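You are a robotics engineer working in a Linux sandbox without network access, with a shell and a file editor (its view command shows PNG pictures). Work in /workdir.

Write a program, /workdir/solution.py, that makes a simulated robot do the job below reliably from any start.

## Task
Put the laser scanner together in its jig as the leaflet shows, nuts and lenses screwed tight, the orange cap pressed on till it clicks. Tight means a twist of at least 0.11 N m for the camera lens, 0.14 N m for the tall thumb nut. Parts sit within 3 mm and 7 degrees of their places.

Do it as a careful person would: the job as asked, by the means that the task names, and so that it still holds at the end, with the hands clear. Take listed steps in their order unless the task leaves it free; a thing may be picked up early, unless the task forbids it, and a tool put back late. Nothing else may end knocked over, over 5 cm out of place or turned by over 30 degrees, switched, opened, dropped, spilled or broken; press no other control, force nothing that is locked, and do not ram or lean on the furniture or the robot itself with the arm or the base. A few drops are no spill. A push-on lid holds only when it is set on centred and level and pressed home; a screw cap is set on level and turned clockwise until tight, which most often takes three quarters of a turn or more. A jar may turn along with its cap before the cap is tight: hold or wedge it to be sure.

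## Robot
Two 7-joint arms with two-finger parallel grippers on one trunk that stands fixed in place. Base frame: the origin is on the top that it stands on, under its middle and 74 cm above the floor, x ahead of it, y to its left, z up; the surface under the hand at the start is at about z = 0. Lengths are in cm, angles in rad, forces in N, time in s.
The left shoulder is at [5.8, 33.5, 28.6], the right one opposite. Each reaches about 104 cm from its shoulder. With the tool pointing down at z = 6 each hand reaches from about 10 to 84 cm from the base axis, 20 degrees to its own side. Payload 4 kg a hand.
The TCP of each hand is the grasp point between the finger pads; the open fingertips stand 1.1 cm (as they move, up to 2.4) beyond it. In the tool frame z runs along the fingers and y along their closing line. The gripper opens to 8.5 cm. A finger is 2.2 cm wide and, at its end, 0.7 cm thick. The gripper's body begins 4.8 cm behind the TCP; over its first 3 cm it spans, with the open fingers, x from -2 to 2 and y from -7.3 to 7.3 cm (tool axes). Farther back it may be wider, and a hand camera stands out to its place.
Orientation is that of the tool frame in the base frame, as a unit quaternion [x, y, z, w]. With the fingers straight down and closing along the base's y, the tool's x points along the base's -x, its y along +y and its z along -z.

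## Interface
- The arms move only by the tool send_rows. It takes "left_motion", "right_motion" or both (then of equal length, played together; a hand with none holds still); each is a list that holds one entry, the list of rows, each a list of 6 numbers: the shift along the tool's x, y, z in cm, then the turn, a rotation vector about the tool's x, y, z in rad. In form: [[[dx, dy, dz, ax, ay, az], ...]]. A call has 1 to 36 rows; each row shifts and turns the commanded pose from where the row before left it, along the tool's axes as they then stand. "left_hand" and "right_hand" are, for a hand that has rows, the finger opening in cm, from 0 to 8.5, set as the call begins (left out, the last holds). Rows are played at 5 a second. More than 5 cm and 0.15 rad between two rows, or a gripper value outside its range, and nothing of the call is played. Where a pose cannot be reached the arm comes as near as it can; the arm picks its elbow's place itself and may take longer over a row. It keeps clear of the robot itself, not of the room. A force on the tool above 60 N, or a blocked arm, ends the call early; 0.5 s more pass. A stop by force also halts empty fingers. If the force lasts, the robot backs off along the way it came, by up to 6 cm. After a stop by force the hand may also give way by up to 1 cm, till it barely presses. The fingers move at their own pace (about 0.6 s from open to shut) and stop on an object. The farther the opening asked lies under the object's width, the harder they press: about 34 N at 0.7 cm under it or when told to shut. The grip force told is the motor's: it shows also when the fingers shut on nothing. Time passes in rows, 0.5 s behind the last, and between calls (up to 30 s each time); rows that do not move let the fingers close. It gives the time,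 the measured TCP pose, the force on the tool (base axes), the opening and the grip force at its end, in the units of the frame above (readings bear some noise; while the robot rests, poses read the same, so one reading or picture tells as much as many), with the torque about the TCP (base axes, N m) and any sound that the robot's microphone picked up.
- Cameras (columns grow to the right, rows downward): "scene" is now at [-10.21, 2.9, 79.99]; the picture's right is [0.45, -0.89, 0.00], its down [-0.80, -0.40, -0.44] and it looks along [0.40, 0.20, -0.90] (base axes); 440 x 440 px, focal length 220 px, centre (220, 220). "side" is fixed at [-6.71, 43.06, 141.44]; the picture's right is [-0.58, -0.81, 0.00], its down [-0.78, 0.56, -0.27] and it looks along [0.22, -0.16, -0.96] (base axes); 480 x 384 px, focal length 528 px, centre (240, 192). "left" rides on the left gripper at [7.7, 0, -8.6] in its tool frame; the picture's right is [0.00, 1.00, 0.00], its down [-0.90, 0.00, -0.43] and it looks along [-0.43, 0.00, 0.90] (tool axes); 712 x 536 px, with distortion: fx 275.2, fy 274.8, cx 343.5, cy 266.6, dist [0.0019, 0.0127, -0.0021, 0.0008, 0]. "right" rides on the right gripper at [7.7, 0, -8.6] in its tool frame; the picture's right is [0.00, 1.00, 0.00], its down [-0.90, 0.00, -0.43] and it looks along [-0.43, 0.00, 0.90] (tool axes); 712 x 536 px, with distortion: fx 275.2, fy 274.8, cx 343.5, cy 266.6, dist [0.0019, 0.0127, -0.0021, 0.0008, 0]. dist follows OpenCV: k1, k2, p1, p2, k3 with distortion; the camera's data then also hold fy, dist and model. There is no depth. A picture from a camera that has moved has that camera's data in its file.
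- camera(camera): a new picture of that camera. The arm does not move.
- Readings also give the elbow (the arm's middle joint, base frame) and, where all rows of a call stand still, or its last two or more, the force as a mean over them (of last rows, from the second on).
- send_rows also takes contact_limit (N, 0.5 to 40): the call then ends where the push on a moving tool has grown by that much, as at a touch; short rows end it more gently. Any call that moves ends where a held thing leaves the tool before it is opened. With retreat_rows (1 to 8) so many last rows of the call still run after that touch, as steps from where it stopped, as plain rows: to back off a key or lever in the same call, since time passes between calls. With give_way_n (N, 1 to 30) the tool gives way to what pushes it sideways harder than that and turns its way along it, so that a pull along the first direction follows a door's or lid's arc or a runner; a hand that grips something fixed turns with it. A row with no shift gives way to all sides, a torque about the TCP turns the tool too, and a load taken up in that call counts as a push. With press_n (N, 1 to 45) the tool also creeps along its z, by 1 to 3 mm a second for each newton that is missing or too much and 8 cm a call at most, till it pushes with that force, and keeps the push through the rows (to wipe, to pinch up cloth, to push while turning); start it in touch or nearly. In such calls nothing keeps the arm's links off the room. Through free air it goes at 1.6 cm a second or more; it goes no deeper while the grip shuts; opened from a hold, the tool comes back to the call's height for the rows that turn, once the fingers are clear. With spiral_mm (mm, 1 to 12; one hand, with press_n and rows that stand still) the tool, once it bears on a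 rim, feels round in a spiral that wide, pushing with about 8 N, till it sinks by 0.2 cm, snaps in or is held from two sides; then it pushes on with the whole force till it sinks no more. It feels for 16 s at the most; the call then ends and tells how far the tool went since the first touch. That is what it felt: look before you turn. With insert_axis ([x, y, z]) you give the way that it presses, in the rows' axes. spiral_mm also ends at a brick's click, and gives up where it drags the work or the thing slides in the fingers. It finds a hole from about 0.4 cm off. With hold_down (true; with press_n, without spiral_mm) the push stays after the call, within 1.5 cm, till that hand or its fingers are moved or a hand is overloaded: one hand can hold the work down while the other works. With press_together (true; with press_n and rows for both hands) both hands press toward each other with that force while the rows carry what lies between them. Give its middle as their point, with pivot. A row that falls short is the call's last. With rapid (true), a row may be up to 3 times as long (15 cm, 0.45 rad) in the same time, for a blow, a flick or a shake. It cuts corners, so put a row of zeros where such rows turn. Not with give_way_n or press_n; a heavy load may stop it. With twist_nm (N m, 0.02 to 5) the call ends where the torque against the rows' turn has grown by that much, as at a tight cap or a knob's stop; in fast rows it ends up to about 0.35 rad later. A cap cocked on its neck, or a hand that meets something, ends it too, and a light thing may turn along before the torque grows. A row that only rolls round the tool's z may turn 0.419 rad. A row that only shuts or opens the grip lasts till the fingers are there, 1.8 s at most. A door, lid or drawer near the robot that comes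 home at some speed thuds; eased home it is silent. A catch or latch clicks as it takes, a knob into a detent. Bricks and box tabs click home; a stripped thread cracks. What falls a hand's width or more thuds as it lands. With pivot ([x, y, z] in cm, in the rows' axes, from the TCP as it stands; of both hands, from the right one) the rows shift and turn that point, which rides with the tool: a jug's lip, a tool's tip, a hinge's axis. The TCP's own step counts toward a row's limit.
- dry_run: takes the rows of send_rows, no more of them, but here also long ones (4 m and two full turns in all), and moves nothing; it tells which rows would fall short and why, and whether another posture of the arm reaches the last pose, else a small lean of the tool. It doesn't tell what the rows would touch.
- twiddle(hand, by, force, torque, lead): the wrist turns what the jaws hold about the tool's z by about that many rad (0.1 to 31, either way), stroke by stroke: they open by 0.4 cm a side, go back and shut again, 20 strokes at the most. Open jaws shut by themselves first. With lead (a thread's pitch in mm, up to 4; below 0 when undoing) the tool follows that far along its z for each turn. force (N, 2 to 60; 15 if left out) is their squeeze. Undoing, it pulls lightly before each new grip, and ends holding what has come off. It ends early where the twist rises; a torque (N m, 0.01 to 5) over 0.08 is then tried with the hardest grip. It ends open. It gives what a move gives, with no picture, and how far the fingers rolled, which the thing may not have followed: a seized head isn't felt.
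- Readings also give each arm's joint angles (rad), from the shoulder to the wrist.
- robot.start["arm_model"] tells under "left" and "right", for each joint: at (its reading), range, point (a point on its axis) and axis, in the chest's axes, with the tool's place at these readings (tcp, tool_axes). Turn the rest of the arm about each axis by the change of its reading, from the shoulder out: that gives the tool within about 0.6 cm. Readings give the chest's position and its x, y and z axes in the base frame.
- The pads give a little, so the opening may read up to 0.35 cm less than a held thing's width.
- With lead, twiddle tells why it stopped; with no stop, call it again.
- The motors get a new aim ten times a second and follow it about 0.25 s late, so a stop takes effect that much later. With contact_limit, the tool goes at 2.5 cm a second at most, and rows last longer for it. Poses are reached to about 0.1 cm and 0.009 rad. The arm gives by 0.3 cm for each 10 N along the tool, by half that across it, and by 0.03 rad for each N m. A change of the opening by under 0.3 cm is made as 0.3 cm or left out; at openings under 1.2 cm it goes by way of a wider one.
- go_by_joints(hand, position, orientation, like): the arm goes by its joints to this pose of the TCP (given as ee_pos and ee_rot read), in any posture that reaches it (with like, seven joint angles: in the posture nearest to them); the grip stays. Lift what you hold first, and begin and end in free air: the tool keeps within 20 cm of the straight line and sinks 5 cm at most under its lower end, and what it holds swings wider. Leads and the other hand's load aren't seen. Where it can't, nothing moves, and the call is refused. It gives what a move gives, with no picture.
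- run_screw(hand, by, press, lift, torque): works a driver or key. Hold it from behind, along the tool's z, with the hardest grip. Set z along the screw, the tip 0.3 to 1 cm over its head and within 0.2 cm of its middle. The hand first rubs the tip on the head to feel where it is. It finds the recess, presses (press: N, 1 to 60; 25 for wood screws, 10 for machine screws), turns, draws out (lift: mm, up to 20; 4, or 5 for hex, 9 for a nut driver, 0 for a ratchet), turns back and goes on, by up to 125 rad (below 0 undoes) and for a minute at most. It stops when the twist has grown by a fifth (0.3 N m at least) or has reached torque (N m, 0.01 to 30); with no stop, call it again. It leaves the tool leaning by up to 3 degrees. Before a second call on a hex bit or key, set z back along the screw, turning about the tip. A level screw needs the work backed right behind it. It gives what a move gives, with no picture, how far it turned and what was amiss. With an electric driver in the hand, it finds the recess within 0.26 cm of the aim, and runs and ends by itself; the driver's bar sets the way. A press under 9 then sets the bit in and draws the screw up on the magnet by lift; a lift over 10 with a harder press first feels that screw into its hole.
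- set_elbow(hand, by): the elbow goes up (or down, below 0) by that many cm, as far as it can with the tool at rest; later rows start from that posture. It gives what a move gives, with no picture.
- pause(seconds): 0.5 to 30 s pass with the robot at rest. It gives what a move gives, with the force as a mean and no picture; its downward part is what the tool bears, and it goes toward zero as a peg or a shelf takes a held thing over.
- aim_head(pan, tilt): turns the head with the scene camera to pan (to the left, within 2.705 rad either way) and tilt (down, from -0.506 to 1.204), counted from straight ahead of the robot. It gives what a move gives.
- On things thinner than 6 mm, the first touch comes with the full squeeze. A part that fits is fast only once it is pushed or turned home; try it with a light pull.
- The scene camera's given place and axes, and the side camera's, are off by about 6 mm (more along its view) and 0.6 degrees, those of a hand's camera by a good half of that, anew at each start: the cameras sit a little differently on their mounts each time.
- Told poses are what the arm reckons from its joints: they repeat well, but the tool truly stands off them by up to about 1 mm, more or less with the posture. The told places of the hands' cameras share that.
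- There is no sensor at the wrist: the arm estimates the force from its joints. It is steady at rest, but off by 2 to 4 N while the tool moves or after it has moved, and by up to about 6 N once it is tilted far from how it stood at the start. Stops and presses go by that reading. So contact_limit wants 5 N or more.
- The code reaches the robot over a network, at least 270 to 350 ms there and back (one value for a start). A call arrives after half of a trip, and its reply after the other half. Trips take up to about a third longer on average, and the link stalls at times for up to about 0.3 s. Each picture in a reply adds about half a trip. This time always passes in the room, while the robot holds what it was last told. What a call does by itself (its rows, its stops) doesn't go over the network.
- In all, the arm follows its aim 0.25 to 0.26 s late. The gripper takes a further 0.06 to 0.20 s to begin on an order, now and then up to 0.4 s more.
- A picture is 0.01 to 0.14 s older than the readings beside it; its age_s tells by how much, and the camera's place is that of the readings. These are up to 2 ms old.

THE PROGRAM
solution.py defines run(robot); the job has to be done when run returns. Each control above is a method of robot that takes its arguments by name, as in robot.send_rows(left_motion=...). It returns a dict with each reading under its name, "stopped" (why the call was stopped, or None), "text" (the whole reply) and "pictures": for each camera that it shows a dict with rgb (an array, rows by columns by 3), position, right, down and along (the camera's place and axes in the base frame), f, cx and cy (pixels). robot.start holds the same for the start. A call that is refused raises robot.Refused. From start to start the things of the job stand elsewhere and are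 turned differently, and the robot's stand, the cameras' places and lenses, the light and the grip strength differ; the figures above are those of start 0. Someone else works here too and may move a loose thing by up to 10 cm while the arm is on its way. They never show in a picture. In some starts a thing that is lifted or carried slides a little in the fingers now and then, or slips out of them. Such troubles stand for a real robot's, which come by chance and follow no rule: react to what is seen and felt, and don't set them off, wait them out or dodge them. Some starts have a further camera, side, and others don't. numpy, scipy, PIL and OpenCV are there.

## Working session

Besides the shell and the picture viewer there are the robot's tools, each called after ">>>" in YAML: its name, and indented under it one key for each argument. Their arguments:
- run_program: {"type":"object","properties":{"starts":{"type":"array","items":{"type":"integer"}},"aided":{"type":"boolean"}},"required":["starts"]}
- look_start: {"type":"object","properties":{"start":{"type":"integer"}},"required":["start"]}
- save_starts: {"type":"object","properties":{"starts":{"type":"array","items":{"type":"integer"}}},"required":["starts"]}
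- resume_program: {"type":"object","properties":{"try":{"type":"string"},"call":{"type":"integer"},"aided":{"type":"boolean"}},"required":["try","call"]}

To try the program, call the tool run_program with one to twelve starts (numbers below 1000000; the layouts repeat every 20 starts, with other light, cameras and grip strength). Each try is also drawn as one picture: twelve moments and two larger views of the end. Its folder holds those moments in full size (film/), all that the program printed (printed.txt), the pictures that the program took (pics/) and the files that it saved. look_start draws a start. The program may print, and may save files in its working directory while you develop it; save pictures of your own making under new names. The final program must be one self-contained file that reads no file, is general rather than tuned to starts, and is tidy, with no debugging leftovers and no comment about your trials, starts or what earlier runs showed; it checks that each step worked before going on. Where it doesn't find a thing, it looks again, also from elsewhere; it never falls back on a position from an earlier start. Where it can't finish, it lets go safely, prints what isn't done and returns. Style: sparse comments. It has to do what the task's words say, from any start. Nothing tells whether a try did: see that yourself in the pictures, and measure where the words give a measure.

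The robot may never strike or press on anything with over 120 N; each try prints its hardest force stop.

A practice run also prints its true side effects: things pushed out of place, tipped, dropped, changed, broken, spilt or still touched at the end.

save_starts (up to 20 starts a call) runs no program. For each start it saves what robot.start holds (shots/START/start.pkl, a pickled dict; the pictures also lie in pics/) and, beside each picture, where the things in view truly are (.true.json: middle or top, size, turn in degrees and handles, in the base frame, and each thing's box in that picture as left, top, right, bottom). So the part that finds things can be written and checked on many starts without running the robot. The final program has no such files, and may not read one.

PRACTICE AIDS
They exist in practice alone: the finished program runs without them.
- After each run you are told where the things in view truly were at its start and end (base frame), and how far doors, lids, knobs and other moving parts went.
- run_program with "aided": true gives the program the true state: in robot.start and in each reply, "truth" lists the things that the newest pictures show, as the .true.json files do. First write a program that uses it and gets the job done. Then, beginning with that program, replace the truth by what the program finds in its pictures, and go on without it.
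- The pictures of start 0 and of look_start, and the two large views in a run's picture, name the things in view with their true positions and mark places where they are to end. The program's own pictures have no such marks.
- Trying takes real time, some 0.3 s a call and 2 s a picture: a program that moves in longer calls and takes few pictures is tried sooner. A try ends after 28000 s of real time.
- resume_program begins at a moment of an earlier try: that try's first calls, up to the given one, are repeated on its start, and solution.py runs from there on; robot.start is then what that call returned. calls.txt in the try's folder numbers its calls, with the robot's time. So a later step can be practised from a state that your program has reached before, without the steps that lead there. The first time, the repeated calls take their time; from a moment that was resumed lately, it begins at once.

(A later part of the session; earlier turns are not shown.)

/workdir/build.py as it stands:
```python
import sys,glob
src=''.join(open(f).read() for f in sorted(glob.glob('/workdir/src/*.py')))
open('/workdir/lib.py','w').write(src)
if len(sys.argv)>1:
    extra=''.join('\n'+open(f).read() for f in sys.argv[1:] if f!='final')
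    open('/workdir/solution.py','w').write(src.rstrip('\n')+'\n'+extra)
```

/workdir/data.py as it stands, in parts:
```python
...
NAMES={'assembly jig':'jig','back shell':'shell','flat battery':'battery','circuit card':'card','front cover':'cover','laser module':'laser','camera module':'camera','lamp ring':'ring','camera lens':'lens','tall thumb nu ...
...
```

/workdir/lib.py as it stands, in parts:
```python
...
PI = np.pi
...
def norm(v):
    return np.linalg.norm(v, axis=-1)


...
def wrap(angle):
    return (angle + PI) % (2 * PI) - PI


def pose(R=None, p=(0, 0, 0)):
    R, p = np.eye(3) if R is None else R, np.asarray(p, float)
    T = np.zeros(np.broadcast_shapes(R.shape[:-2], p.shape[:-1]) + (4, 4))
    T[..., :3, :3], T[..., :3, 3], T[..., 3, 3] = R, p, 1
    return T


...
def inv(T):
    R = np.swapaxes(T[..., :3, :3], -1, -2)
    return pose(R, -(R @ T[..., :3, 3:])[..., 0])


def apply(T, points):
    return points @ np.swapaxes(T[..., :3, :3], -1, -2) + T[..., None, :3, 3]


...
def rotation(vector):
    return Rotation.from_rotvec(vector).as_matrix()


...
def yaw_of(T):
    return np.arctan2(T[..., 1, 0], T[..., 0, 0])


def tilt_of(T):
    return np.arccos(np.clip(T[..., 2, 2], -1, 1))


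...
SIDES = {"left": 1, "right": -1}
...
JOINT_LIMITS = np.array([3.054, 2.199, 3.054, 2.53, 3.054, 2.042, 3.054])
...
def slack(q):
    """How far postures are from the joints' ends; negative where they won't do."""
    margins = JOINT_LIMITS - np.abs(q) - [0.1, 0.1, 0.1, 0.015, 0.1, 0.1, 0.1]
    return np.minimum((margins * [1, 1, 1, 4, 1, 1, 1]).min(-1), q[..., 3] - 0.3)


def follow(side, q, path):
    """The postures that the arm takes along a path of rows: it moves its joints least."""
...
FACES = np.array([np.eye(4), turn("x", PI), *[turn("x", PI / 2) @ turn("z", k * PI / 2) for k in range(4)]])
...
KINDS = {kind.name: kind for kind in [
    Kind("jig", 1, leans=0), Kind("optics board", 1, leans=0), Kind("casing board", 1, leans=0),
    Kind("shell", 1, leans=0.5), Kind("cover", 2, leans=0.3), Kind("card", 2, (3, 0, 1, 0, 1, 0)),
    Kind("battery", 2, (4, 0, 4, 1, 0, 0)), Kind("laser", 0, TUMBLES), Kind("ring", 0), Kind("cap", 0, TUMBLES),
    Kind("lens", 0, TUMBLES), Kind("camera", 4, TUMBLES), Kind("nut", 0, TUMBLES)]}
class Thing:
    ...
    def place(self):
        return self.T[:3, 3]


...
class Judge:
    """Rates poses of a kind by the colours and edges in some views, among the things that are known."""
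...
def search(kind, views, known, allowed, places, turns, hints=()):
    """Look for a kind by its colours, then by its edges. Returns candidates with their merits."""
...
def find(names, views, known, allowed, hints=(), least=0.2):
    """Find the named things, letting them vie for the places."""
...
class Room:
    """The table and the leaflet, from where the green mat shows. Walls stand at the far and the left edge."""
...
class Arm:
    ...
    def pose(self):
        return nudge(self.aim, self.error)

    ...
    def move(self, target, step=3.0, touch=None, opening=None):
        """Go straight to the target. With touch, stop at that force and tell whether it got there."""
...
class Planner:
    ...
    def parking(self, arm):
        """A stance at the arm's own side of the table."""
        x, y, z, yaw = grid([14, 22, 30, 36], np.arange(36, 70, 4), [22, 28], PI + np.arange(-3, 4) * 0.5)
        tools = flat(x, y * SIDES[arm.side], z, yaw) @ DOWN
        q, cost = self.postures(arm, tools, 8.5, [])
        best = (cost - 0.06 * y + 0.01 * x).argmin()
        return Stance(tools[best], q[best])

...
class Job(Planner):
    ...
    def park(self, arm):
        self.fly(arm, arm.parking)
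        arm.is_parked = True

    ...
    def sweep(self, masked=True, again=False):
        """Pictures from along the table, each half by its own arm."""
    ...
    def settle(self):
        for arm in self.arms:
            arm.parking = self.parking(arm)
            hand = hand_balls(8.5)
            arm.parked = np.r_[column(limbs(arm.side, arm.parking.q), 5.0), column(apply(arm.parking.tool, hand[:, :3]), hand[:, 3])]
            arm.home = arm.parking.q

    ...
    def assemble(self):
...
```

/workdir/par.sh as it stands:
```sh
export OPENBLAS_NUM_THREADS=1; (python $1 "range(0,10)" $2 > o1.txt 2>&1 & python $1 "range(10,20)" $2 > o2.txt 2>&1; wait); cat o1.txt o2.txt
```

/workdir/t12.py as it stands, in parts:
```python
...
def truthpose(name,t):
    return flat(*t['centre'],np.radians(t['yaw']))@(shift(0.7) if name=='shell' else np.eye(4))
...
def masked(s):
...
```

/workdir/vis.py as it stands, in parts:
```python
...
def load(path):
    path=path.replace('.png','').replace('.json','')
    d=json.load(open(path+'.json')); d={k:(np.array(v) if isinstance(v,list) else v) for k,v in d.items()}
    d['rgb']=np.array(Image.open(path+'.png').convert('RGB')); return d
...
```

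```bash
cd /workdir && cat src/h_job.py
```

```text
# ---------------------------------------------------------------- the job

# In the leaflet's order. Places are in the shell's frame from its underside; entry is how far a part goes in.
Step = namedtuple("Step", "name x y foot entry host")
STEPS = [
    Step("shell", 0, 0, 0, 0.9, "jig"), Step("card", 0, CARD_Y, 0.35, 0.9, "shell"), Step("battery", 0, BATTERY_Y, 0.35, 0.9, "shell"),
    Step("laser", 0, 0, 0.4, 1.0, "shell"), *[Step("camera", CAMERA_X * a, 0, 0.4, 0.95, "shell") for a in BOTH],
    Step("cover", 0, 0, 1.4, 2.0, "shell"), *[Step("nut", STUD_X * a, 0, 3.6, 1.4, "shell") for a in BOTH],
    *[Step("ring", CAMERA_X * a, 0, 3.6, 1.0, "camera") for a in BOTH], Step("cap", 0, 0, 3.7, 0.9, "laser"),
    *[Step("lens", CAMERA_X * a, 0, 3.9, 0.7, "camera") for a in BOTH]]
UNDERSIDE = 1.5
SEARCH_ORDER = [("shell", "cover"), ("card", "battery"), ("laser", "ring", "cap"), ("lens", "camera", "nut")]
CLOSE_EYES = [(2, -9, 18), (2, 9, 18), (12, 0, 17)]
SNUG = np.array([0.12, 0.12, 0.04, 0.015, 0.015, 0.02])


def within(place, radius):
    return lambda places: norm((places - place)[:, :2]) < radius


class Job(Planner):
    def __init__(self, robot):
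        super().__init__([Arm(robot, side) for side in SIDES])
        self.robot, self.duds = robot, []

    # ---- getting about

    def travel(self, arm, stance, opening=None):
        if not self.other(arm).is_parked:
            self.park(self.other(arm))
        arm.is_parked = False
        self.fly(arm, stance, opening)

    def fly(self, arm, stance, opening=None):
        if opening is not None and abs(arm.width - opening) > 0.25:
            arm.set_jaws(opening)
        above, *swings = self.route(arm, stance)
        if gap(above.tool, arm.aim)[0] > 0.1:
            arm.move(nudge(above.tool, arm.error))
        for tool, q in swings:
            arm.swing(q, tool)
        if gap(arm.aim, stance.tool)[0] > 0.1:
            arm.move(stance.tool)

    def park(self, arm):
        self.fly(arm, arm.parking)
        arm.is_parked = True

    def backed(self, arm, stance, motion):
        """The stance after a straight move from it."""
        tool = shift(*motion) @ stance.tool
        return Stance(tool, follow(arm.side, stance.q, line(stance.tool, tool))[-1])

    # ---- looking

    def view(self, picture, arm=None):
        view = View(picture) if arm is None else View(picture, arm.mount, arm.width)
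        hide_rod(view, MAST * [[1], [0.8]], 6)
        for each in self.arms:
            each.hide(view, each is arm)
        return view

    def picture(self, arm, masked=True):
        view = self.view(self.robot.camera(camera=arm.side)["pictures"][arm.side], arm)
        arm.error = np.r_[(view.carrier - arm.aim)[:3, 3], rotvec(view.carrier @ inv(arm.aim))]
        return self.room.mask(view) if masked else view

    def look(self, aim, eyes, arm=None, yaw=None, masked=True):
        """Pictures of the aim from these places around it, by this arm if it can."""
        options = []
        for each in sorted(self.arms, key=lambda each: (each is not arm, each.is_parked)):
            cost, stances = self.vantage(each, aim, eyes, yaw)
            options.append((cost + 1.5 * len(options), len(options), each, stances))
            if cost < 2.5:
                break
        cost, _, arm, stances = min(options)
        views = []
        for stance in stances if np.isfinite(cost) else ():
            self.travel(arm, stance, 8.5)
            views.append(self.picture(arm, masked))
        return views

    def sweep(self, masked=True, again=False):
        """Pictures from along the table, each half by its own arm."""
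        room, views = self.room, []
        ys = np.linspace(room.right + 18, room.left - 16, 9) + again * RNG.uniform(-4, 4)
        for arm in sorted(self.arms, key=lambda arm: arm.is_parked):
            sign = SIDES[arm.side]
            for i, y in enumerate(sorted((y for y in ys if (y - 12) * sign > 0), key=lambda y: -y * sign)):
                x = (room.far - 8) / 2 + (RNG.uniform(-12, 12) if again else 7 * (-1) ** i)
                yaw = RNG.uniform(PI / 2, 3 * PI / 2) if again else PI + sign * PI / 2
                try:
                    views += self.look(np.array([x, y, 0]), [(6, 0, 30)], arm, yaw, masked)
                except Setback:
                    continue
        return views

    def on_table(self, places):
        x, y, _ = places.T
        return (x > 0) & (x < self.room.far - 1) & (y > self.room.right) & (y < self.room.left)

    def missing(self):
        return [step.name for step in STEPS[len(self.placed):]]

    def recognise(self, views, groups, names, hints=()):
        for group in groups:
            wanted = [name for name in names if name in group]
            for _ in range(2):
                found = find(wanted, views, self.things() + self.duds, self.on_table, hints) if wanted else []
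                for thing in found:
                    (self.loose if thing.kind.leans else self.fixed).append(thing)
                    wanted.remove(thing.kind.name)
                if not found:
                    break

    def survey(self):
        hints, views = self.loose, self.sweep(again=True)
        self.loose = []
        self.recognise(views, SEARCH_ORDER, self.missing(), hints)

    def prepare(self):
        """Learn the room, calibrate the hand cameras on the jig, and find all things."""
        views = [self.view(self.robot.start["pictures"]["scene"])]
        for pan in (-0.35, 0.55):
            self.robot.aim_head(pan=pan, tilt=1.0)
            views.append(self.view(self.robot.camera(camera="scene")["pictures"]["scene"]))
        self.room = Room(views)
        self.settle()
        for arm in sorted(self.arms, key=lambda arm: norm(arm.parking.q - arm.q)):
            self.park(arm)
        survey = self.sweep(masked=False)
        self.room = Room(views + survey)
        self.settle()
        survey = list(map(self.room.mask, survey))
        for _ in range(3):
            self.recognise(survey, [("jig",)], ["jig"])
            if self.fixed:
                break
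            survey = self.sweep(again=True)
        else:
            raise Setback("the jig is nowhere to be seen")
        jig = self.fixed[0]
        for arm in sorted(self.arms, key=lambda arm: arm.is_parked):
            x, y, _ = shoulder(arm.side) - jig.place
            for turned in (-1.6, 0, 1.6):
                survey += self.look(jig.place, [(7, 0, 24)], arm, np.arctan2(y, x) + turned * SIDES[arm.side])
        calibrate(jig, [view for view in survey if norm(view.camera[:3, 3] - jig.place) < 42], [arm.mount for arm in self.arms])
        boards = ("optics board", "casing board")
        self.recognise(survey, [SEARCH_ORDER[0], boards, *SEARCH_ORDER[1:]], [*boards, *self.missing()])

    def settle(self):
        for arm in self.arms:
            arm.parking = self.parking(arm)
            hand = hand_balls(8.5)
            arm.parked = np.r_[column(limbs(arm.side, arm.parking.q), 5.0), column(apply(arm.parking.tool, hand[:, :3]), hand[:, 3])]
            arm.home = arm.parking.q

    def inspect(self, views, place, radius, names):
        """Find anew the loose things around a place, and those named."""
        near = [thing for thing in self.loose if within(place, radius)(thing.place[None])[0]]
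        self.loose = [thing for thing in self.loose if thing not in near]
        names = [thing.kind.name for thing in near] + [name for name in names if all(thing.kind.name != name for thing in near)]
        found = find(names, views, self.things() + self.duds, within(place, radius + 1), near, 0.25) if views else []
        self.loose += found
        return found

    def locate(self, name, seat):
        """A loose thing of this name, seen from close by."""
        for _ in range(5):
            guess = max((thing for thing in self.loose if thing.kind.name == name), key=lambda thing: thing.merit, default=None)
            if guess is None:
                self.survey()
                continue
            move = self.plan(guess, seat) if guess.merit else None
            views = self.look(guess.place, CLOSE_EYES, move and move.arm)
            rivals = [rival for rival in SEARCH_ORDER[-1] if name in SEARCH_ORDER[-1] and rival in self.missing()]
            found = [thing for thing in self.inspect(views, guess.place, 4.0, rivals) if thing.kind.name == name]
            if found:
                return min(found, key=lambda thing: norm(thing.place - guess.place))
            if views:
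                self.loose += find([name], views, self.things() + self.duds, within(guess.place, 18))
        raise Setback(f"no {name} is to be found")

    def align(self, views, others=()):
        """Fit the jig and what is in it to the views. Returns by how much it seems too high."""
        body = [self.fixed[0], *self.placed]
        motion, (borne, length) = refine(body, views, others, np.array([0.2, 0.2, 0.1, 1e-4, 1e-4, 0.01]), (0.3, 0.12, 0.07))
        if borne < 0.2 * length:
            raise Setback("the jig is not where it was")
        for thing in body:
            thing.T = raised(motion, -motion[2, 3]) @ thing.T
        return motion[2, 3]

    def seat(self, step):
        """Where a part belongs, going by what it goes on or in."""
        frame = (self.placed or self.fixed)[0].T
        seat = flat(*frame[:2, 3], UNDERSIDE, yaw_of(frame)) @ shift(step.x, step.y, step.foot + SHAPES[step.name].height / 2)
        for host in self.placed[1:]:
            if host.kind.name == step.host and norm((host.T - seat)[:2, 3]) < 1:
                seat[:2, 3] = (seat + host.T)[:2, 3] / 2
        return seat

    # ---- handling

    def pick(self, thing, move):
        arm, grip, kind = move.arm, move.grip, thing.kind
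        self.travel(arm, self.backed(arm, move.pick, -7 * move.pick.tool[:3, 2]), min(grip.width + move.play, 8.5))
        seen = Judge(kind, [self.picture(arm)], self.things(thing)).fit(thing.T, SNUG, (0.2, 0.08))
        if seen.merit < 0.12:
            raise Setback(f"the {kind.name} is no longer there")
        tool = seen.T @ inv(thing.T) @ move.pick.tool
        arm.move(tool @ shift(z=-4))
        if not arm.move(tool, 0.5, touch=8) and gap(arm.pose, tool)[0] > 0.3:
            arm.move(tool @ shift(z=-7))
            raise Setback(f"something is in the way of the {kind.name}")
        hold = inv(arm.pose) @ tool @ inv(move.hold)
        arm.set_jaws(0)
        if not -0.45 < arm.width - grip.width < 0.3:
            self.let_go(arm, grip.width + move.play)
            raise Setback(f"the fingers missed the {kind.name}")
        self.loose.remove(thing)
        arm.held, arm.grip = Thing(kind, hold), grip
        arm.move(raised(arm.pose, 1.8), 0.6)

    def let_go(self, arm, opening):
        arm.held = None
        arm.set_jaws(opening)
        arm.move(arm.pose @ shift(z=-6), 1.5)

    def lower(self, arm, target, entry):
        """Come down on the target till it is felt. Returns how far above it the tool stopped."""
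        arm.move(raised(target, entry + 0.3), 1.0)
        for _ in range(2):
            if arm.move(raised(target, -0.5), 0.16, touch=5) or (arm.pose - target)[2, 3] < 0.25:
                break
        return (arm.pose - target)[2, 3]

    def set_down(self, arm, stance):
        self.travel(arm, self.backed(arm, stance, [0, 0, 4]))
        self.lower(arm, stance.tool, 1.2)
        self.loose.append(Thing(arm.held.kind, stance.tool @ arm.held.T))
        self.let_go(arm, arm.grip.width + 1.4)

    def put_aside(self, arm):
        """Set what is held down in the open, as near upright as it goes."""
        relief = Relief(self.things())
        for face in sorted(arm.grip.faces(), key=tilt_of):
            _, stance = self.spot(arm, arm.grip, inv(arm.held.T), face, arm.pose[:3, 3], relief, [arm])
            if stance:
                return self.set_down(arm, stance)
        raise Setback(f"there is no place for the {arm.held.kind.name}")

    def sight_held(self, arm, view):
        """Find how the part sits between the pads."""
        kind, tool = arm.held.kind, arm.pose
        judge = Judge(kind, [view], [], resting=False)
        firm = judge.fit(tool @ arm.held.T, np.array([0.08, 0.04, 0.06, 0.005, 0.025, 0.005]), (0.2, 0.08), tool[:3, :3])
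        arm.held.T = inv(tool) @ firm.T
        return firm

    def insert(self, arm, step):
        """Put the held part in its seat, or on the start of its thread."""
        grip, stop = arm.grip, THREADS[step.name].length if step.name in THREADS else 0
        turns = grip.turns[grip.turns[:, 2, 2] > 0]
        (cost, number, stances), = self.reaches([arm], grip, inv(arm.held.T)[None], self.seat(step) @ turns, grip.width + RELEASE,
                                                Relief(self.things()))
        if not np.isfinite(cost[0]):
            raise Setback(f"the {step.name} can't be put in as it is held")
        target = stances.tool[0]
        self.travel(arm, self.backed(arm, Stance(target, stances.q[0]), [0, 0, step.entry + 3]))
        for _ in range(3):
            arm.move(raised(target, step.entry + 1.3), 1.0)
            view = self.picture(arm)
            held = self.sight_held(arm, view)
            arm.error[2] -= self.align([view], [held])
            target = self.seat(step) @ turns[number[0]] @ inv(arm.held.T)
            start, arm.heard = raised(target, stop), ""
            self.lower(arm, start, step.entry - stop)
            for options in {}, {"spiral_mm": 4}:
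                arm.press(13 if step.name == "cap" else 8, **options)
                if (arm.pose - start)[2, 3] < min(0.35, (step.entry - stop) / 2 + 0.03):
                    return target
            arm.move(raised(arm.pose, 1.0), 0.5)
        raise Setback(f"the {step.name} won't go in")

    def screw(self, arm, step):
        """Turn the part down its thread till it stops twice running at the torque."""
        thread, axis, turned, stops = THREADS[step.name], arm.pose @ arm.held.T, 0.0, 0
        tips = self.seat(step)[2, 3] - SHAPES[step.name].height / 2 + thread.tips + 0.1
        arm.held, whole = None, 2 * PI * thread.length / thread.pitch
        while stops < 2:
            if turned > 1.5 * whole + 8:
                raise Setback(f"the {step.name} doesn't draw tight")
            reply = arm.call("twiddle", hand=arm.side, by=13 if turned else 3, force=15, torque=thread.torque, lead=10 * thread.pitch)
            turned += max(reply["fingers rolled"], 0.5)
            if "hold nothing" in arm.stopped:
                raise Setback(f"the {step.name} has come off")
            stops = (stops if reply["fingers rolled"] < 0.8 else 0) + 1 if "torque asked" in arm.stopped else 0
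            height = tips + thread.length * max(1 - turned / whole, 0) + fingertip(arm.grip.width)
            arm.move(flat(*axis[:2, 3], height, yaw_of(arm.pose) + PI) @ DOWN, 0.5, touch=10)

    def click(self, arm, step):
        """Push on the cap's top with shut fingers, unless it has clicked already."""
        for force in (18, 28):
            if not arm.heard:
                top = self.seat(step)[:3, 3] + [0, 0, SHAPES[step.name].height / 2 + fingertip(0)]
                arm.set_jaws(0)
                self.lower(arm, pose(arm.pose[:3, :3], top), 1.0)
                arm.press(force)
                arm.move(raised(arm.pose, 5))

    def review(self, arm, step):
        """Look whether the part is in its place, and note where everything in the jig has settled."""
        seat, kind = self.seat(step), KINDS[step.name]
        views = self.look(seat[:3, 3], CLOSE_EYES, arm)
        self.align(views, [Thing(kind, seat)])
        judge = Judge(kind, views, self.things())
        thing = judge.fit(self.seat(step))
        distance, angle = kind.gap(thing.T, self.seat(step))
        if thing.merit < 0.15 or distance > 0.3 or angle > 0.12:
            self.loose.append(Thing(kind, thing.T, 0))
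            raise Setback(f"the {step.name} is not in its place")
        self.placed.append(Thing(kind, self.seat(step)))
        for thing in self.placed:
            if thing is self.placed[-1] or thing.kind.name in ("shell", "camera", "laser"):
                thing.T = refine([thing], views, self.things(thing), SNUG * [1, 1, 0.1, 0.01, 0.01, 0.5], (0.2, 0.08))[0] @ thing.T

    def attempt(self, step):
        """One move with the step's part. Tells whether that was the last."""
        thing = self.locate(step.name, self.seat(step))
        move = self.plan(thing, self.seat(step))
        if move is None:
            raise Setback(f"the {step.name} can't be got at")
        arm = move.arm
        self.pick(thing, move)
        if move.outcome:
            self.set_down(arm, move.outcome)
            return False
        self.insert(arm, step)
        try:
            if step.name in THREADS:
                self.screw(arm, step)
        finally:
            self.let_go(arm, arm.grip.width + RELEASE)
        if step.name == "cap":
            self.click(arm, step)
        self.review(arm, step)
        return True

    def recover(self, setback):
        for arm in self.arms:
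            if arm.held and isinstance(setback, Slip):
                self.loose.append(Thing(arm.held.kind, pose(p=arm.pose[:3, 3] * [1, 1, 0] + UP), 0))
                arm.held = None
            if arm.held:
                self.put_aside(arm)

    def assemble(self):
        for step in STEPS[len(self.placed):]:
            for tries in range(10, -1, -1):
                try:
                    if self.attempt(step):
                        break
                except Setback as setback:
                    if not tries:
                        raise
                    self.recover(setback)
            else:
                raise Setback(f"the {step.name} won't stand upright")


def run(robot):
    job = Job(robot)
    try:
        job.prepare()
        job.assemble()
    except Setback as setback:
        print(f"Not done: {', '.join(job.missing())}; {setback}.")
    for arm in job.arms:
        if not arm.is_parked:
            job.park(arm)
```

```bash
cd /workdir && cat t12.py data.py dev_bot.py vis.py; python build.py; (time bash par.sh t12.py) > t12.out 2>&1 &
```

```text
from data import *
import sys,time
def truthpose(name,t):
    return flat(*t['centre'],np.radians(t['yaw']))@(shift(0.7) if name=='shell' else np.eye(4))
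BALL=sphere(30)
def masked(s):
    V,T,M,(xf,yr,yl)=dataset(s)
    park={'left':flat(min(36,xf-30),yl-20,25,PI+0.3)@DOWN,'right':flat(34,min(yr+12,-42),25,PI)@DOWN}
    lf=T.get('leaflet')
    for v in V:
        v.clear&=v.silhouette(np.transpose(grid([0,xf],[yr-1,yl],[0,3.])))
        if lf: x,y,_=lf[0]['centre']; v.hide(np.array([[x+a,y+b,c] for b in(-22,22) for a,c in((-10.5,0),(10,0),(4,27))]))
        v.hide(np.r_[BALL*7.5+[-1,0,0],BALL*9+[-8,0,60]])
        for h in SIDES:
            q=np.array(v.shot['q']) if h==v.side else inverse(h,park[h],0.)
            F=forward(h,q)[:,:3,3]; J=[F[0]-[0,0,28],F[1],F[3]]+([F[5],F[7]] if h!=v.side else [])
            for a,b in zip(J,J[1:]): v.hide(np.r_[BALL*6.5+a,BALL*6.5+b] if b is not J[-1] or h==v.side else np.r_[BALL*9+a,BALL*9+b])
    return V,T,M,(xf,yr,yl)
GROUPS=[['jig','shell','cover'],['optics board','casing board'],['card','battery'],['laser','ring','ring','cap'],['lens','lens','camera','camera','nut','nut']]
def report(s,things,T,names,dmax=1.0,amax=25):
    txt=[]; names=list(names)
    for th in things:
        name=th.kind.name; ts=T[name]; names.remove(name)
        d=[norm(truthpose(name,t)[:3,3]-th.place) for t in ts]; k=int(np.argmin(d))
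        tl=np.degrees(tilt_of(th.T)); tl=min(tl,180-tl) if name=='battery' else tl
        a=np.degrees(th.kind.gap(th.T,truthpose(name,ts[k]))[1]) if ts[k]['tilt']==0 else abs(tl-ts[k]['tilt'])
        bad=d[k]>dmax or a>amax
        if bad or th.merit<0.25: txt.append(f'{"BAD " if bad else ""}[{name} {th.merit:.2f} d{d[k]:.1f} a{a:.0f} {tl:.0f}/{ts[k]["tilt"]}]')
    return txt+[f'MISS {n}' for n in names]
def test(s):
    V,T,M,tab=masked(s); known=[]; t0=time.time()
    vs=[v for v in V if v.tag=='survey']; ok=lambda p:(p[:,0]<tab[0]-12)&(p[:,0]>0)
    for g in GROUPS:
        got=find(g,vs,known,ok,(),0.12 if 'board' in g[0] else 0.2); known+=got
        rest=list(g); [rest.remove(t.kind.name) for t in got]
        if rest and got: known+=find(rest,vs,known,ok)
    print(s,f'{time.time()-t0:.0f}s',*report(s,known,T,sum(GROUPS,[])),flush=True)
    pickle.dump([(t.kind.name,t.T,t.merit) for t in known],open(f'cache/found{s}.pkl','wb'))
    return V,known
if __name__=='__main__':
    for s in eval(sys.argv[1]): test(s)
import glob,json,pickle,os
import numpy as np
from PIL import Image
import lib
from lib import *
import vis
np.set_printoptions(precision=2,suppress=True,linewidth=170)
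NAMES={'assembly jig':'jig','back shell':'shell','flat battery':'battery','circuit card':'card','front cover':'cover','laser module':'laser','camera module':'camera','lamp ring':'ring','camera lens':'lens','tall thumb nut':'nut','laser window cap':'cap','optics parts board':'optics board','casing parts board':'casing board','laser scanner leaflet':'leaflet'}
def dataset(s,mounts=None):
    d=[x for x in glob.glob(f'/workdir/runs/00[789]_start{s}')][0]
    D=pickle.load(open(d+'/shots.pkl','rb'))
    fs=[f for f in sorted(glob.glob(d+'/pics/*.png')) if '/000_' not in f]
    assert len(fs)==len(D['shots'])
    if mounts is None:
        f=f'/workdir/cache/mount{s}.pkl'
        mounts=pickle.load(open(f,'rb')) if os.path.exists(f) else {h:MOUNT.copy() for h in SIDES}
    V=[]
    for f,sh in zip(fs,D['shots']):
        v=View(vis.load(f),mounts[sh['side']],8.5); v.side=sh['side']; v.tag=sh['tag']; v.shot=sh; V.append(v)
    T={}
    for tr in [D['truth']]+[sh['truth'] for sh in D['shots']]:
        for t in tr:
            k=NAMES[t['name']]; L=T.setdefault(k,[])
            if not any(norm(np.array(u['centre'])-t['centre'])<1 for u in L): L.append(t)
    return V,T,mounts,D['table']
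def overlay(v,items,X,half,size=400,gamma=0.8,dots=True):
    uv=v.project(np.array([X],float))[0]; h=half*v.f[0]/apply(inv(v.camera),np.array([X],float))[0,2]; k=size/2/h
    M=np.array([[1/k,0,uv[0]-h],[0,1/k,uv[1]-h]])
    im=cv2.warpAffine(v.rgb,M,(size,size),flags=cv2.INTER_CUBIC|cv2.WARP_INVERSE_MAP)
    im=(255*(im/255.)**gamma).astype(np.uint8)
    for sh,T in items:
        m=EdgeMatch(v,sh,T,0.1)
        for p in (m.uv-uv+h)*k: cv2.circle(im,tuple(np.int32(np.round(p*16))),12,(255,0,255),-1,cv2.LINE_AA,4)
    return im
def topview(v,T,z,hx,hy,res=0.04,g=1.0):
    U,W=np.meshgrid(np.arange(-hx,hx,res),np.arange(hy,-hy,-res))
    uv=v.project(apply(T,np.stack([U,W,0*U+z],-1)))
    im=(255*(lookup(v.rgb,uv[...,0],uv[...,1],cv2.INTER_CUBIC)/255.)**0.7).astype(np.uint8)
    for x in np.arange(-int(hx),hx,g):
        for y in np.arange(-int(hy),hy,g): cv2.circle(im,(int(round((x+hx)/res)),int(round((hy-y)/res))),2 if x==0 or y==0 else 1,(255,0,0),-1)
    return im
class Prior:
    def __init__(s,sig): s.sig=np.array(sig,float); s.size=len(sig)
    def __call__(s,x): return x/s.sig
import json,pickle
np.set_printoptions(precision=2,suppress=True,linewidth=150)
NAMES={'assembly jig':'jig','back shell':'shell','flat battery':'battery','circuit card':'card','front cover':'cover','laser module':'laser','camera module':'camera','lamp ring':'ring','camera lens':'lens','tall thumb nut':'nut','laser window cap':'cap','optics parts board':'optics board','casing parts board':'casing board','laser scanner leaflet':'leaflet'}
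class Bot:
    def __init__(s,robot):
        s.r=robot; s.last=robot.start; s.f=open('log.txt','w')
        if 'left_ee_pos' not in s.last: s.last=robot.pause(seconds=0.5)
        s.cmd={h:s.meas(h) for h in SIDES}
    def log(s,*a): print(*a,file=s.f,flush=True)
    def meas(s,h): return pose(Rotation.from_quat(s.last[h+'_ee_rot']).as_matrix(),s.last[h+'_ee_pos'])
    def state(s,h,tag):
        L=s.last; extra=[l for l in L['text'].split('\n') if not l.startswith(('left_','right_','time_s','chest','head'))]
        s.log(f'{tag}: t{L["time_s"]:.0f} p',np.array(L[h+'_ee_pos']),'F',np.array(L[h+'_contact_force']),'M',np.array(L[h+'_wrist_torque']),'w',L[h+'_width'],'g',L[h+'_gripper_force'],L['stopped'],' | '.join(extra))
    def play(s,h,path,width=None,tag=None,**kw):
        P=np.r_[s.cmd[h][None],path]; D=inv(P[:-1])@P[1:]
        rows=np.c_[D[:,:3,3],rotvec(D)].tolist()
        if width is not None: kw[h+'_hand']=width
        for i in range(0,len(rows),36): s.last=s.r.send_rows(**{h+'_motion':[rows[i:i+36]]},**kw)
        s.cmd[h]=path[-1]
        g=gap(s.meas(h),s.cmd[h])
        if g[0]>0.3 or g[1]>0.02 or s.last['stopped'] or 'press_n' in kw: s.cmd[h]=s.meas(h); tag=tag or 'miss'
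        if tag: s.state(h,tag)
    def still(s,h,n=1,**kw): s.play(h,np.array([s.cmd[h]]*n),**kw)
    def to(s,h,G,step=3.0,**kw): s.play(h,line(s.cmd[h],G,step),**kw)
    def up(s,h,dz,step=3.0,**kw): s.to(h,raised(s.cmd[h],dz),step,**kw)
    def call(s,name,h,**kw):
        s.last=getattr(s.r,name)(hand=h,**kw); s.cmd[h]=s.meas(h); s.state(h,name); s.log('   yaw',np.degrees(yaw_of(s.cmd[h])).round(1),'tilt',np.degrees(PI-tilt_of(s.cmd[h])).round(1))
    def travel(s,h,G,width=None):
        cmd=s.cmd; q0=np.array(s.last[h+'_joint angles']); q1=inverse(h,G,0.)
        assert slack(q1)>0,q1
        t=np.linspace(0,1,60); P=forward(h,q0+t[:,None]*(q1-q0))[7]
        P[:,:3,3]+=(1-t[:,None])*(cmd[h]-P[0])[:3,3]+t[:,None]*(G-P[-1])[:3,3]
        d,a=gap(P[:-1],P[1:]); c=np.r_[0,np.cumsum(np.maximum(d/4,a/0.125))]
        n=int(c[-1])+1; u=np.interp(np.linspace(0,c[-1],n+1)[1:],c,t)
        Q=forward(h,q0+u[:,None]*(q1-q0))[7]
        Q[:,:3,3]=np.array([np.interp(u,t,P[:,k,3]) for k in range(3)]).T; Q[-1]=G
        s.play(h,Q,width)
    def truth(s,cam,*names,ref=None):
        r=s.r.camera(camera=cam); out={}
        for t in r['truth']:
            k=NAMES[t['name']]; out.setdefault(k,[]).append(t)
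            if k in names:
                c=np.array(t['centre']); 
                if ref is None or norm(c-ref[:3,3])<14: s.log('   truth',k,c,t['yaw'],t['tilt'],t['foot_top_z'],'' if ref is None else apply(inv(ref),c[None])[0])
        return out
def tp(name,t): return flat(*t['centre'],np.radians(t['yaw']))@(shift(0.7) if name=='shell' else np.eye(4))
import numpy as np, json, glob, cv2
from PIL import Image
def load(path):
    path=path.replace('.png','').replace('.json','')
    d=json.load(open(path+'.json')); d={k:(np.array(v) if isinstance(v,list) else v) for k,v in d.items()}
    d['rgb']=np.array(Image.open(path+'.png').convert('RGB')); return d
def proj(p,X):
    X=np.asarray(X,float); D=X-p['position']
    z=D@p['along']; x=D@p['right']/z; y=D@p['down']/z
    if 'dist' in p:
        k1,k2,p1,p2,k3=p['dist']; r=x*x+y*y; f=1+k1*r+k2*r*r+k3*r**3
        x,y=x*f+2*p1*x*y+p2*(r+2*x*x), y*f+p1*(r+2*y*y)+2*p2*x*y
    return np.stack([p['f']*x+p['cx'],p.get('fy',p['f'])*y+p['cy']],-1)
def rect(p,o,u,v,ur,vr,res):
    U,V=np.meshgrid(np.arange(*ur,res),np.arange(*vr,res))
    X=np.asarray(o)+U[...,None]*np.asarray(u)+V[...,None]*np.asarray(v)
    uv=proj(p,X).astype(np.float32)
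    return cv2.remap(p['rgb'],uv[...,0],uv[...,1],cv2.INTER_CUBIC)
def crop(p,X,half,size=400):
    uv=proj(p,X); d=np.dot(np.asarray(X)-p['position'],p['along']); h=half*p['f']/d
    M=np.array([[2*h/size,0,uv[0]-h],[0,2*h/size,uv[1]-h]])
    return cv2.warpAffine(p['rgb'],M,(size,size),flags=cv2.INTER_CUBIC|cv2.WARP_INVERSE_MAP)
def sheet(ims,cols,path,gamma=1.0):
    h=max(i.shape[0] for i in ims); w=max(i.shape[1] for i in ims)
    rows=-(-len(ims)//cols); W=np.zeros((rows*h,cols*w,3),np.uint8)
    for k,i in enumerate(ims): W[k//cols*h:k//cols*h+i.shape[0],k%cols*w:k%cols*w+i.shape[1]]=i
    if gamma!=1: W=(255*(W/255.)**gamma).astype(np.uint8)
    Image.fromarray(W).save(path)
```

```bash
cd /workdir && sleep 170; cat t12.out; ls shots/0 shots/0/pics; python -c "
import pickle
d=pickle.load(open('shots/0/start.pkl','rb')); print(d.keys()); print(d['pictures']['scene'].keys())"; head -30 all_truth.txt
```

```text
shots/0:
pics
start.pkl

shots/0/pics:
000_left.json
000_left.png
000_left.true.json
000_right.json
000_right.png
000_right.true.json
000_scene.json
000_scene.png
000_scene.true.json
000_side.json
000_side.png
000_side.true.json
dict_keys(['stopped', 'text', 'time_s', 'left_ee_pos', 'left_ee_rot', 'left_contact_force', 'left_wrist_torque', 'left_width', 'left_gripper_force', 'left_joint angles', 'left_elbow', 'right_ee_pos', 'right_ee_rot', 'right_contact_force', 'right_wrist_torque', 'right_width', 'right_gripper_force', 'right_joint angles', 'right_elbow', 'chest position', 'chest axes', 'head pan, tilt', 'pictures', 'arm_model'])
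dict_keys(['position', 'right', 'down', 'along', 'f', 'cx', 'cy', 'age_s', 'rgb'])
START 0 [43.87, 58.63, 28.58] [37.64, -0.44, 25.68] [0.464, 1.112] ['scene', 'right', 'left', 'side'] [0.03, 0.01, 28.6]
   assembly jig         [33.2, 23.1, 1.2] -22.0 0 [0.0, 2.4] [25.0, 11.0, 2.4] 
   back shell           [43.0, 59.4, 4.1] -81.0 0 [1.6, 6.6] [21.4, 5.8, 5.0] 
   flat battery         [25.1, 64.9, 2.1] 103.0 0 [0.8, 3.3] [7.0, 1.0, 2.5] 
   circuit card         [25.6, 50.8, 2.1] -81.0 0 [0.8, 3.3] [7.6, 0.3, 2.5] 
   front cover          [33.6, 57.7, 1.9] -81.0 0 [0.8, 3.0] [20.0, 5.8, 2.2] 
   laser module         [30.7, 12.5, 0.9] -2.0 90 [-0.4, 2.1] [1.8, 1.8, 4.2] 
   camera module        [47.2, 9.3, 2.9] -153.0 0 [0.8, 5.0] [3.0, 3.0, 4.2] 
   lamp ring            [50.0, -9.9, 1.1] -108.0 18 [-0.2, 2.3] [4.2, 4.2, 0.9] 
   camera module        [31.9, -17.4, 1.5] -66.0 90 [0.0, 3.0] [3.0, 3.0, 4.2] 
   lamp ring            [24.6, -15.0, 1.0] -168.0 15 [-0.1, 2.1] [4.2, 4.2, 0.9] 
   camera lens          [25.0, 9.1, 2.5] -143.0 0 [0.8, 4.1] [2.8, 2.8, 3.3] 
   tall thumb nut       [17.7, -3.9, 1.2] -13.0 180 [0.0, 2.3] [2.2, 2.2, 2.3] 
   camera lens          [40.0, 9.2, 2.5] 2.0 0 [0.8, 4.1] [2.8, 2.8, 3.3] 
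   tall thumb nut       [41.6, -1.2, 2.0] -176.0 0 [0.8, 3.1] [2.2, 2.2, 2.3] 
   laser window cap     [32.6, -8.3, 1.5] -23.0 0 [0.8, 2.2] [2.1, 2.1, 1.4] 
   optics parts board   [36.4, -2.0, 1.0] -90.0 0 [0.0, 2.0] [24.0, 26.0, 2.0] 
START 1 [38.32, 56.25, 31.97] [37.26, 5.14, 27.27] [0.449, 1.182] ['scene', 'right', 'left', 'side'] [-0.01, 0.01, 28.58]
   assembly jig         [24.9, 24.4, 1.2] 6.0 0 [0.0, 2.4] [25.0, 11.0, 2.4] 
   back shell           [36.0, 58.1, 4.0] -98.0 4 [0.8, 7.1] [21.4, 5.8, 5.0] 
   circuit card         [16.4, 48.5, 2.1] -90.0 0 [0.8, 3.3] [7.6, 0.3, 2.5] 
   front cover          [25.4, 54.0, 1.9] -90.0 0 [0.8, 3.0] [20.0, 5.8, 2.2] 
   laser module         [28.2, 3.2, 2.9] -75.0 0 [0.8, 5.0] [1.8, 1.8, 4.2] 
   camera module        [38.1, 6.4, 2.9] 161.0 0 [0.8, 5.0] [3.0, 3.0, 4.2] 
   lamp ring            [13.8, 10.6, 1.0] 11.0 15 [-0.1, 2.1] [4.2, 4.2, 0.9] 
   camera module        [37.4, -15.6, 2.5] -115.0 32 [-0.1, 5.1] [3.0, 3.0, 4.2] 
   lamp ring            [29.9, -14.9, 1.0] -23.0 16 [-0.2, 2.2] [4.2, 4.2, 0.9] 
   camera lens          [19.7, 9.8, 2.5] -111.0 0 [0.8, 4.1] [2.8, 2.8, 3.3] 
   tall thumb nut       [22.0, 2.8, 2.0] -79.0 0 [0.8, 3.1] [2.2, 2.2, 2.3] 
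   camera lens          [14.5, -1.1, 2.5] -135.0 0 [0.8, 4.1] [2.8, 2.8, 3.3] 
```

```bash
cd /workdir && cat > mock.py <<'EOF'
import sys,time,pickle,glob,traceback
import numpy as np
import lib
from lib import *
from data import NAMES
np.set_printoptions(precision=2,suppress=True,linewidth=170)
class Mock:
    class Refused(Exception): pass
    def __init__(s,k):
        s.start=pickle.load(open(f'/workdir/shots/{k}/start.pkl','rb'))
        s.q={h:np.array(s.start[h+'_joint angles']) for h in SIDES}; s.w={h:8.5 for h in SIDES}
        s.T={h:pose(Rotation.from_quat(s.start[h+'_ee_rot']).as_matrix(),s.start[h+'_ee_pos']) for h in SIDES}
        s.t=0; s.calls=0; s.pics=0; s.obj=0; s.trace=[]
    def reply(s,**k):
        s.calls+=1; s.t+=0.9
        r={'stopped':None,'text':'','time_s':s.t}
        for h in SIDES:
            r[h+'_ee_pos']=s.T[h][:3,3].tolist(); r[h+'_ee_rot']=Rotation.from_matrix(s.T[h][:3,:3]).as_quat().tolist(); r[h+'_joint angles']=s.q[h].tolist(); r[h+'_width']=s.w[h]
        r.update(k); return r
    def send_rows(s,**k):
        for h in SIDES:
            if h+'_motion' in k:
                rows=np.array(k[h+'_motion'][0]); assert len(rows)<=36
                assert norm(rows[:,:3]).max()<=5 and norm(rows[:,3:]).max()<=0.15
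                path=[]
                for r in rows: s.T[h]=s.T[h]@pose(rotation(r[3:]),r[:3]); path.append(s.T[h])
                Q=follow(h,s.q[h],path); s.q[h]=Q[-1]; s.t+=0.2*len(rows)
                if (np.abs(Q)>JOINT_LIMITS+0.01).any(): print('   LIMIT',h,Q[np.argmin(slack(Q))])
                if h+'_hand' in k: s.w[h]=k[h+'_hand'] or s.obj
        return s.reply()
    def go_by_joints(s,hand,position,orientation,like):
        s.t+=0.7+3*np.abs(np.array(like)-s.q[hand]).max()
        s.T[hand]=pose(Rotation.from_quat(orientation).as_matrix(),position); s.q[hand]=follow(hand,np.array(like),[s.T[hand]])[-1]
        return s.reply()
    def twiddle(s,hand,by,**k):
        s.t+=4*by; s.turned=getattr(s,'turned',0)+by
        return s.reply(**{'fingers rolled':by if s.turned<20 else 0,'stopped':None if s.turned<20 else 'torque asked'})
class FakeJudge:
    def __init__(s,kind,*a,**k): s.kind=kind
    def fit(s,T,*a): return Thing(s.kind,T,1)
    def score(s,T,*a): return np.ones(len(T))
class Dry(Job):
    def picture(s,arm,masked=True): s.robot.pics+=1; s.robot.t+=0.6; return None
    def align(s,*a): return 0
    def inspect(s,views,place,radius,names):
        if not views: print('   NO VIEW of',place)
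        return [t for t in s.loose if norm((t.place-place)[:2])<radius]
    def lower(s,arm,target,entry): arm.move(target); return 0
    def pick(s,thing,move):
        s.robot.obj=move.grip.width; s.robot.turned=0
        R=move.pick.tool
        print(f'  {thing.kind.name:8s} tilt {np.degrees(tilt_of(thing.T)):.0f} at',thing.place,move.arm.side,f'w{move.grip.width} play {move.play} cost {move.cost:.1f} lean {np.degrees(PI-tilt_of(R)):.0f}','-> seat' if move.outcome is None else f'-> table {move.outcome.tool[:3,3]} lean {np.degrees(PI-tilt_of(move.outcome.tool)):.0f} tilt {np.degrees(tilt_of(move.outcome.tool@inv(move.hold))):.0f}',f't{s.robot.t:.0f} cpu{time.process_time()-s.t0:.0f}',flush=True) if VERBOSE or move.outcome is not None or move.cost>5 else None
        super().pick(thing,move)
    def recover(s,e): print('   SETBACK',e); super().recover(e)
lib.Judge=FakeJudge; lib.refine=lambda *a,**k:(np.eye(4),(1,1))
VERBOSE=len(sys.argv)>2
def room_of(k):
    d=glob.glob(f'/workdir/runs/00[789]_start{k}')[0]; D=pickle.load(open(d+'/shots.pkl','rb'))
    r=Room.__new__(Room); r.far,r.right,r.left=D['table']; r.bare=np.ones((len(Room.XS),len(Room.YS)),bool)
    lf=[t for tr in [D['truth']]+[x['truth'] for x in D['shots']] for t in tr if 'leaflet' in t['name']]
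    r.leaflet=np.array([lf[0]['centre'][0]-9.6,lf[0]['centre'][1],0]) if lf else np.array([r.far-21,20,0.])
    return r
def dry(k):
    print('layout',k); rb=Mock(k); j=Dry(rb); j.t0=time.process_time(); j.room=room_of(k); j.settle()
    try:
        for arm in j.arms: j.park(arm)
        n=len(j.sweep())
        for name,T,m in pickle.load(open(f'/workdir/cache/found{k}.pkl','rb')):
            if name in('card',) and T[2,2]<-0.9: T=T@FACES[1]
            (j.loose if KINDS[name].leans else j.fixed).append(Thing(KINDS[name],T,m))
        print('  sweep',n,f't{rb.t:.0f}','park',*[a.parking.tool[:3,3] for a in j.arms])
        j.assemble()
    except Setback as e: print('  FAILED',e)
    print(f'  end t{rb.t:.0f} calls {rb.calls} pics {rb.pics} cpu {time.process_time()-j.t0:.0f}',flush=True)
    return j
if __name__=='__main__':
    for k in eval(sys.argv[1]): dry(k)
EOF
sleep 30; cat t12.out; cat o1.txt o2.txt
```

```text
0 21s
1 21s BAD [shell 0.49 d1.3 a1 3/4]
2 22s BAD [shell 0.43 d0.5 a180 6/0]
3 19s BAD [lens 0.27 d0.5 a90 180/90]
4 23s
5 23s
6 22s BAD [shell 0.39 d1.4 a7 1/8] BAD [lens 0.28 d0.5 a27 117/90]
7 20s
8 23s
9 18s BAD [lens 0.29 d0.6 a90 180/90]
10 26s
11 22s
12 22s
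13 22s
14 23s
15 21s BAD [shell 0.33 d1.7 a9 2/11]
16 21s
17 18s
18 19s
19 18s

real	3m52.588s
user	7m25.365s
sys	0m6.624s
0 21s
1 21s BAD [shell 0.49 d1.3 a1 3/4]
2 22s BAD [shell 0.43 d0.5 a180 6/0]
3 19s BAD [lens 0.27 d0.5 a90 180/90]
4 23s
5 23s
6 22s BAD [shell 0.39 d1.4 a7 1/8] BAD [lens 0.28 d0.5 a27 117/90]
7 20s
8 23s
9 18s BAD [lens 0.29 d0.6 a90 180/90]
10 26s
11 22s
12 22s
13 22s
14 23s
15 21s BAD [shell 0.33 d1.7 a9 2/11]
16 21s
17 18s
18 19s
19 18s
```

```bash
cd /workdir && cat > t18.py <<'EOF'
from t12 import *
def test(s):
    V,T,M,tab=masked(s); t0=time.time()
    vs=[v for v in V if v.tag=='survey']; ok=lambda p:(p[:,0]<tab[0]-12)&(p[:,0]>0)
    t=T['shell'][0]; P=truthpose('shell',t); K=KINDS['shell']
    known=find(['jig'],vs,[],ok)
    c=search(K,vs,known,ok,4,4)
    J=Judge(K,vs,known,ok)
    print(s,t['centre'],t['yaw'],t['tilt'])
    for th in sorted(c,key=lambda t:-t.merit)[:5]:
        print('   ',f'{th.merit:.2f}',J.score(th.T[None]),apply(inv(P),th.place[None])[0],np.degrees(wrap(yaw_of(th.T)-yaw_of(P))).round(),np.degrees(tilt_of(th.T)).round())
    th=J.fit(P); print('  truth->',f'{th.merit:.2f}',J.score(th.T[None]),apply(inv(P),th.place[None])[0],np.degrees(wrap(yaw_of(th.T)-yaw_of(P))).round(),np.degrees(tilt_of(th.T)).round())
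for s in eval(sys.argv[1]): test(s)
EOF
OPENBLAS_NUM_THREADS=1 python t18.py "[1,2,6,15]" & OPENBLAS_NUM_THREADS=1 python mock.py "[18]" v; wait
```

```text
layout 18
  sweep 9 t71 park [14. 56. 22.] [ 14. -68.  22.]
  shell    tilt 0 at [43.36 39.54  4.07] left w5.8 play 1.4 cost 1.8 lean 0 -> seat t92 cpu1
  card     tilt 0 at [25.67 32.18  2.03] right w0.3 play 1.4 cost 1.7 lean 0 -> seat t168 cpu2
  battery  tilt 9 at [24.37 43.58  1.88] right w1.0 play 1.4 cost 4.1 lean 18 -> seat t232 cpu3
  laser    tilt 0 at [ 26.33 -12.41   2.88] right w1.22 play 1.4 cost 1.7 lean 0 -> seat t310 cpu4
  camera   tilt 0 at [ 25.97 -25.07   2.88] left w3.0 play 1.4 cost 1.4 lean 0 -> seat t382 cpu5
  camera   tilt 0 at [ 41.5  -30.41   2.88] right w3.0 play 1.4 cost 1.5 lean 0 -> seat t443 cpu6
  cover    tilt 1 at [30.36 43.88  1.82] left w5.8 play 1.4 cost 2.2 lean 1 -> seat t505 cpu7
  nut      tilt 2 at [43.24 -9.48  1.01] left w2.2 play 1.4 cost 2.1 lean 2 -> seat t557 cpu7
  nut      tilt 0 at [ 46.78 -29.21   1.94] right w2.2 play 1.4 cost 2.0 lean 0 -> seat t795 cpu8
  ring     tilt 0 at [ 37.48 -20.79   1.23] right w4.2 play 1.4 cost 2.6 lean 0 -> seat t1018 cpu8
  ring     tilt 0 at [ 34.4  -29.81   1.23] right w4.2 play 1.4 cost 2.7 lean 0 -> seat t1070 cpu9
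  cap      tilt 34 at [ 37.61 -10.81   1.06] right w2.1 play 1.4 cost 2.7 lean 34 -> seat t1120 cpu10
  lens     tilt 2 at [ 24.36 -17.82   2.28] left w2.8 play 1.4 cost 1.8 lean 2 -> seat t1201 cpu10
  lens     tilt 0 at [ 23.73 -31.44   2.43] left w2.8 play 1.4 cost 1.8 lean 0 -> seat t1426 cpu11
  end t1642 calls 376 pics 121 cpu 11
1 [36.0, 58.1, 4.0] -98.0 4
    0.98 [0.64] [ 0.12 -0.06 -0.06] 0.0 4.0
  truth-> 0.98 [0.64] [ 0.12 -0.06 -0.06] 0.0 4.0
2 [37.3, 48.8, 4.1] 85.0 0
    0.80 [0.64] [0.28 0.13 0.2 ] -0.0 3.0
    0.30 [0.2] [ 0.29 -0.09  0.23] -10.0 21.0
  truth-> 0.98 [0.67] [0.03 0.1  0.03] -0.0 0.0
6 [47.1, 44.2, 3.9] 71.0 8
    0.89 [0.61] [-0.1  -0.07 -0.14] -0.0 8.0
    0.28 [0.14] [-0.31 -0.28 -0.55] -177.0 8.0
    0.24 [0.14] [-0.7   1.35  2.73] 14.0 18.0
  truth-> 0.52 [0.5] [ 0.06 -0.03 -0.12] -0.0 1.0
15 [47.9, 53.3, 4.0] 54.0 11
    0.80 [0.59] [ 0.11 -0.17 -0.24] -0.0 12.0
    0.29 [0.12] [ 0.07 -0.35 -0.65] -178.0 7.0
    0.28 [0.17] [-0.02  1.19  2.87] 9.0 18.0
    0.07 [0.08] [-13.21   6.95  -1.25] 29.0 97.0
  truth-> 0.55 [0.48] [0.01 0.   0.08] -1.0 2.0
```

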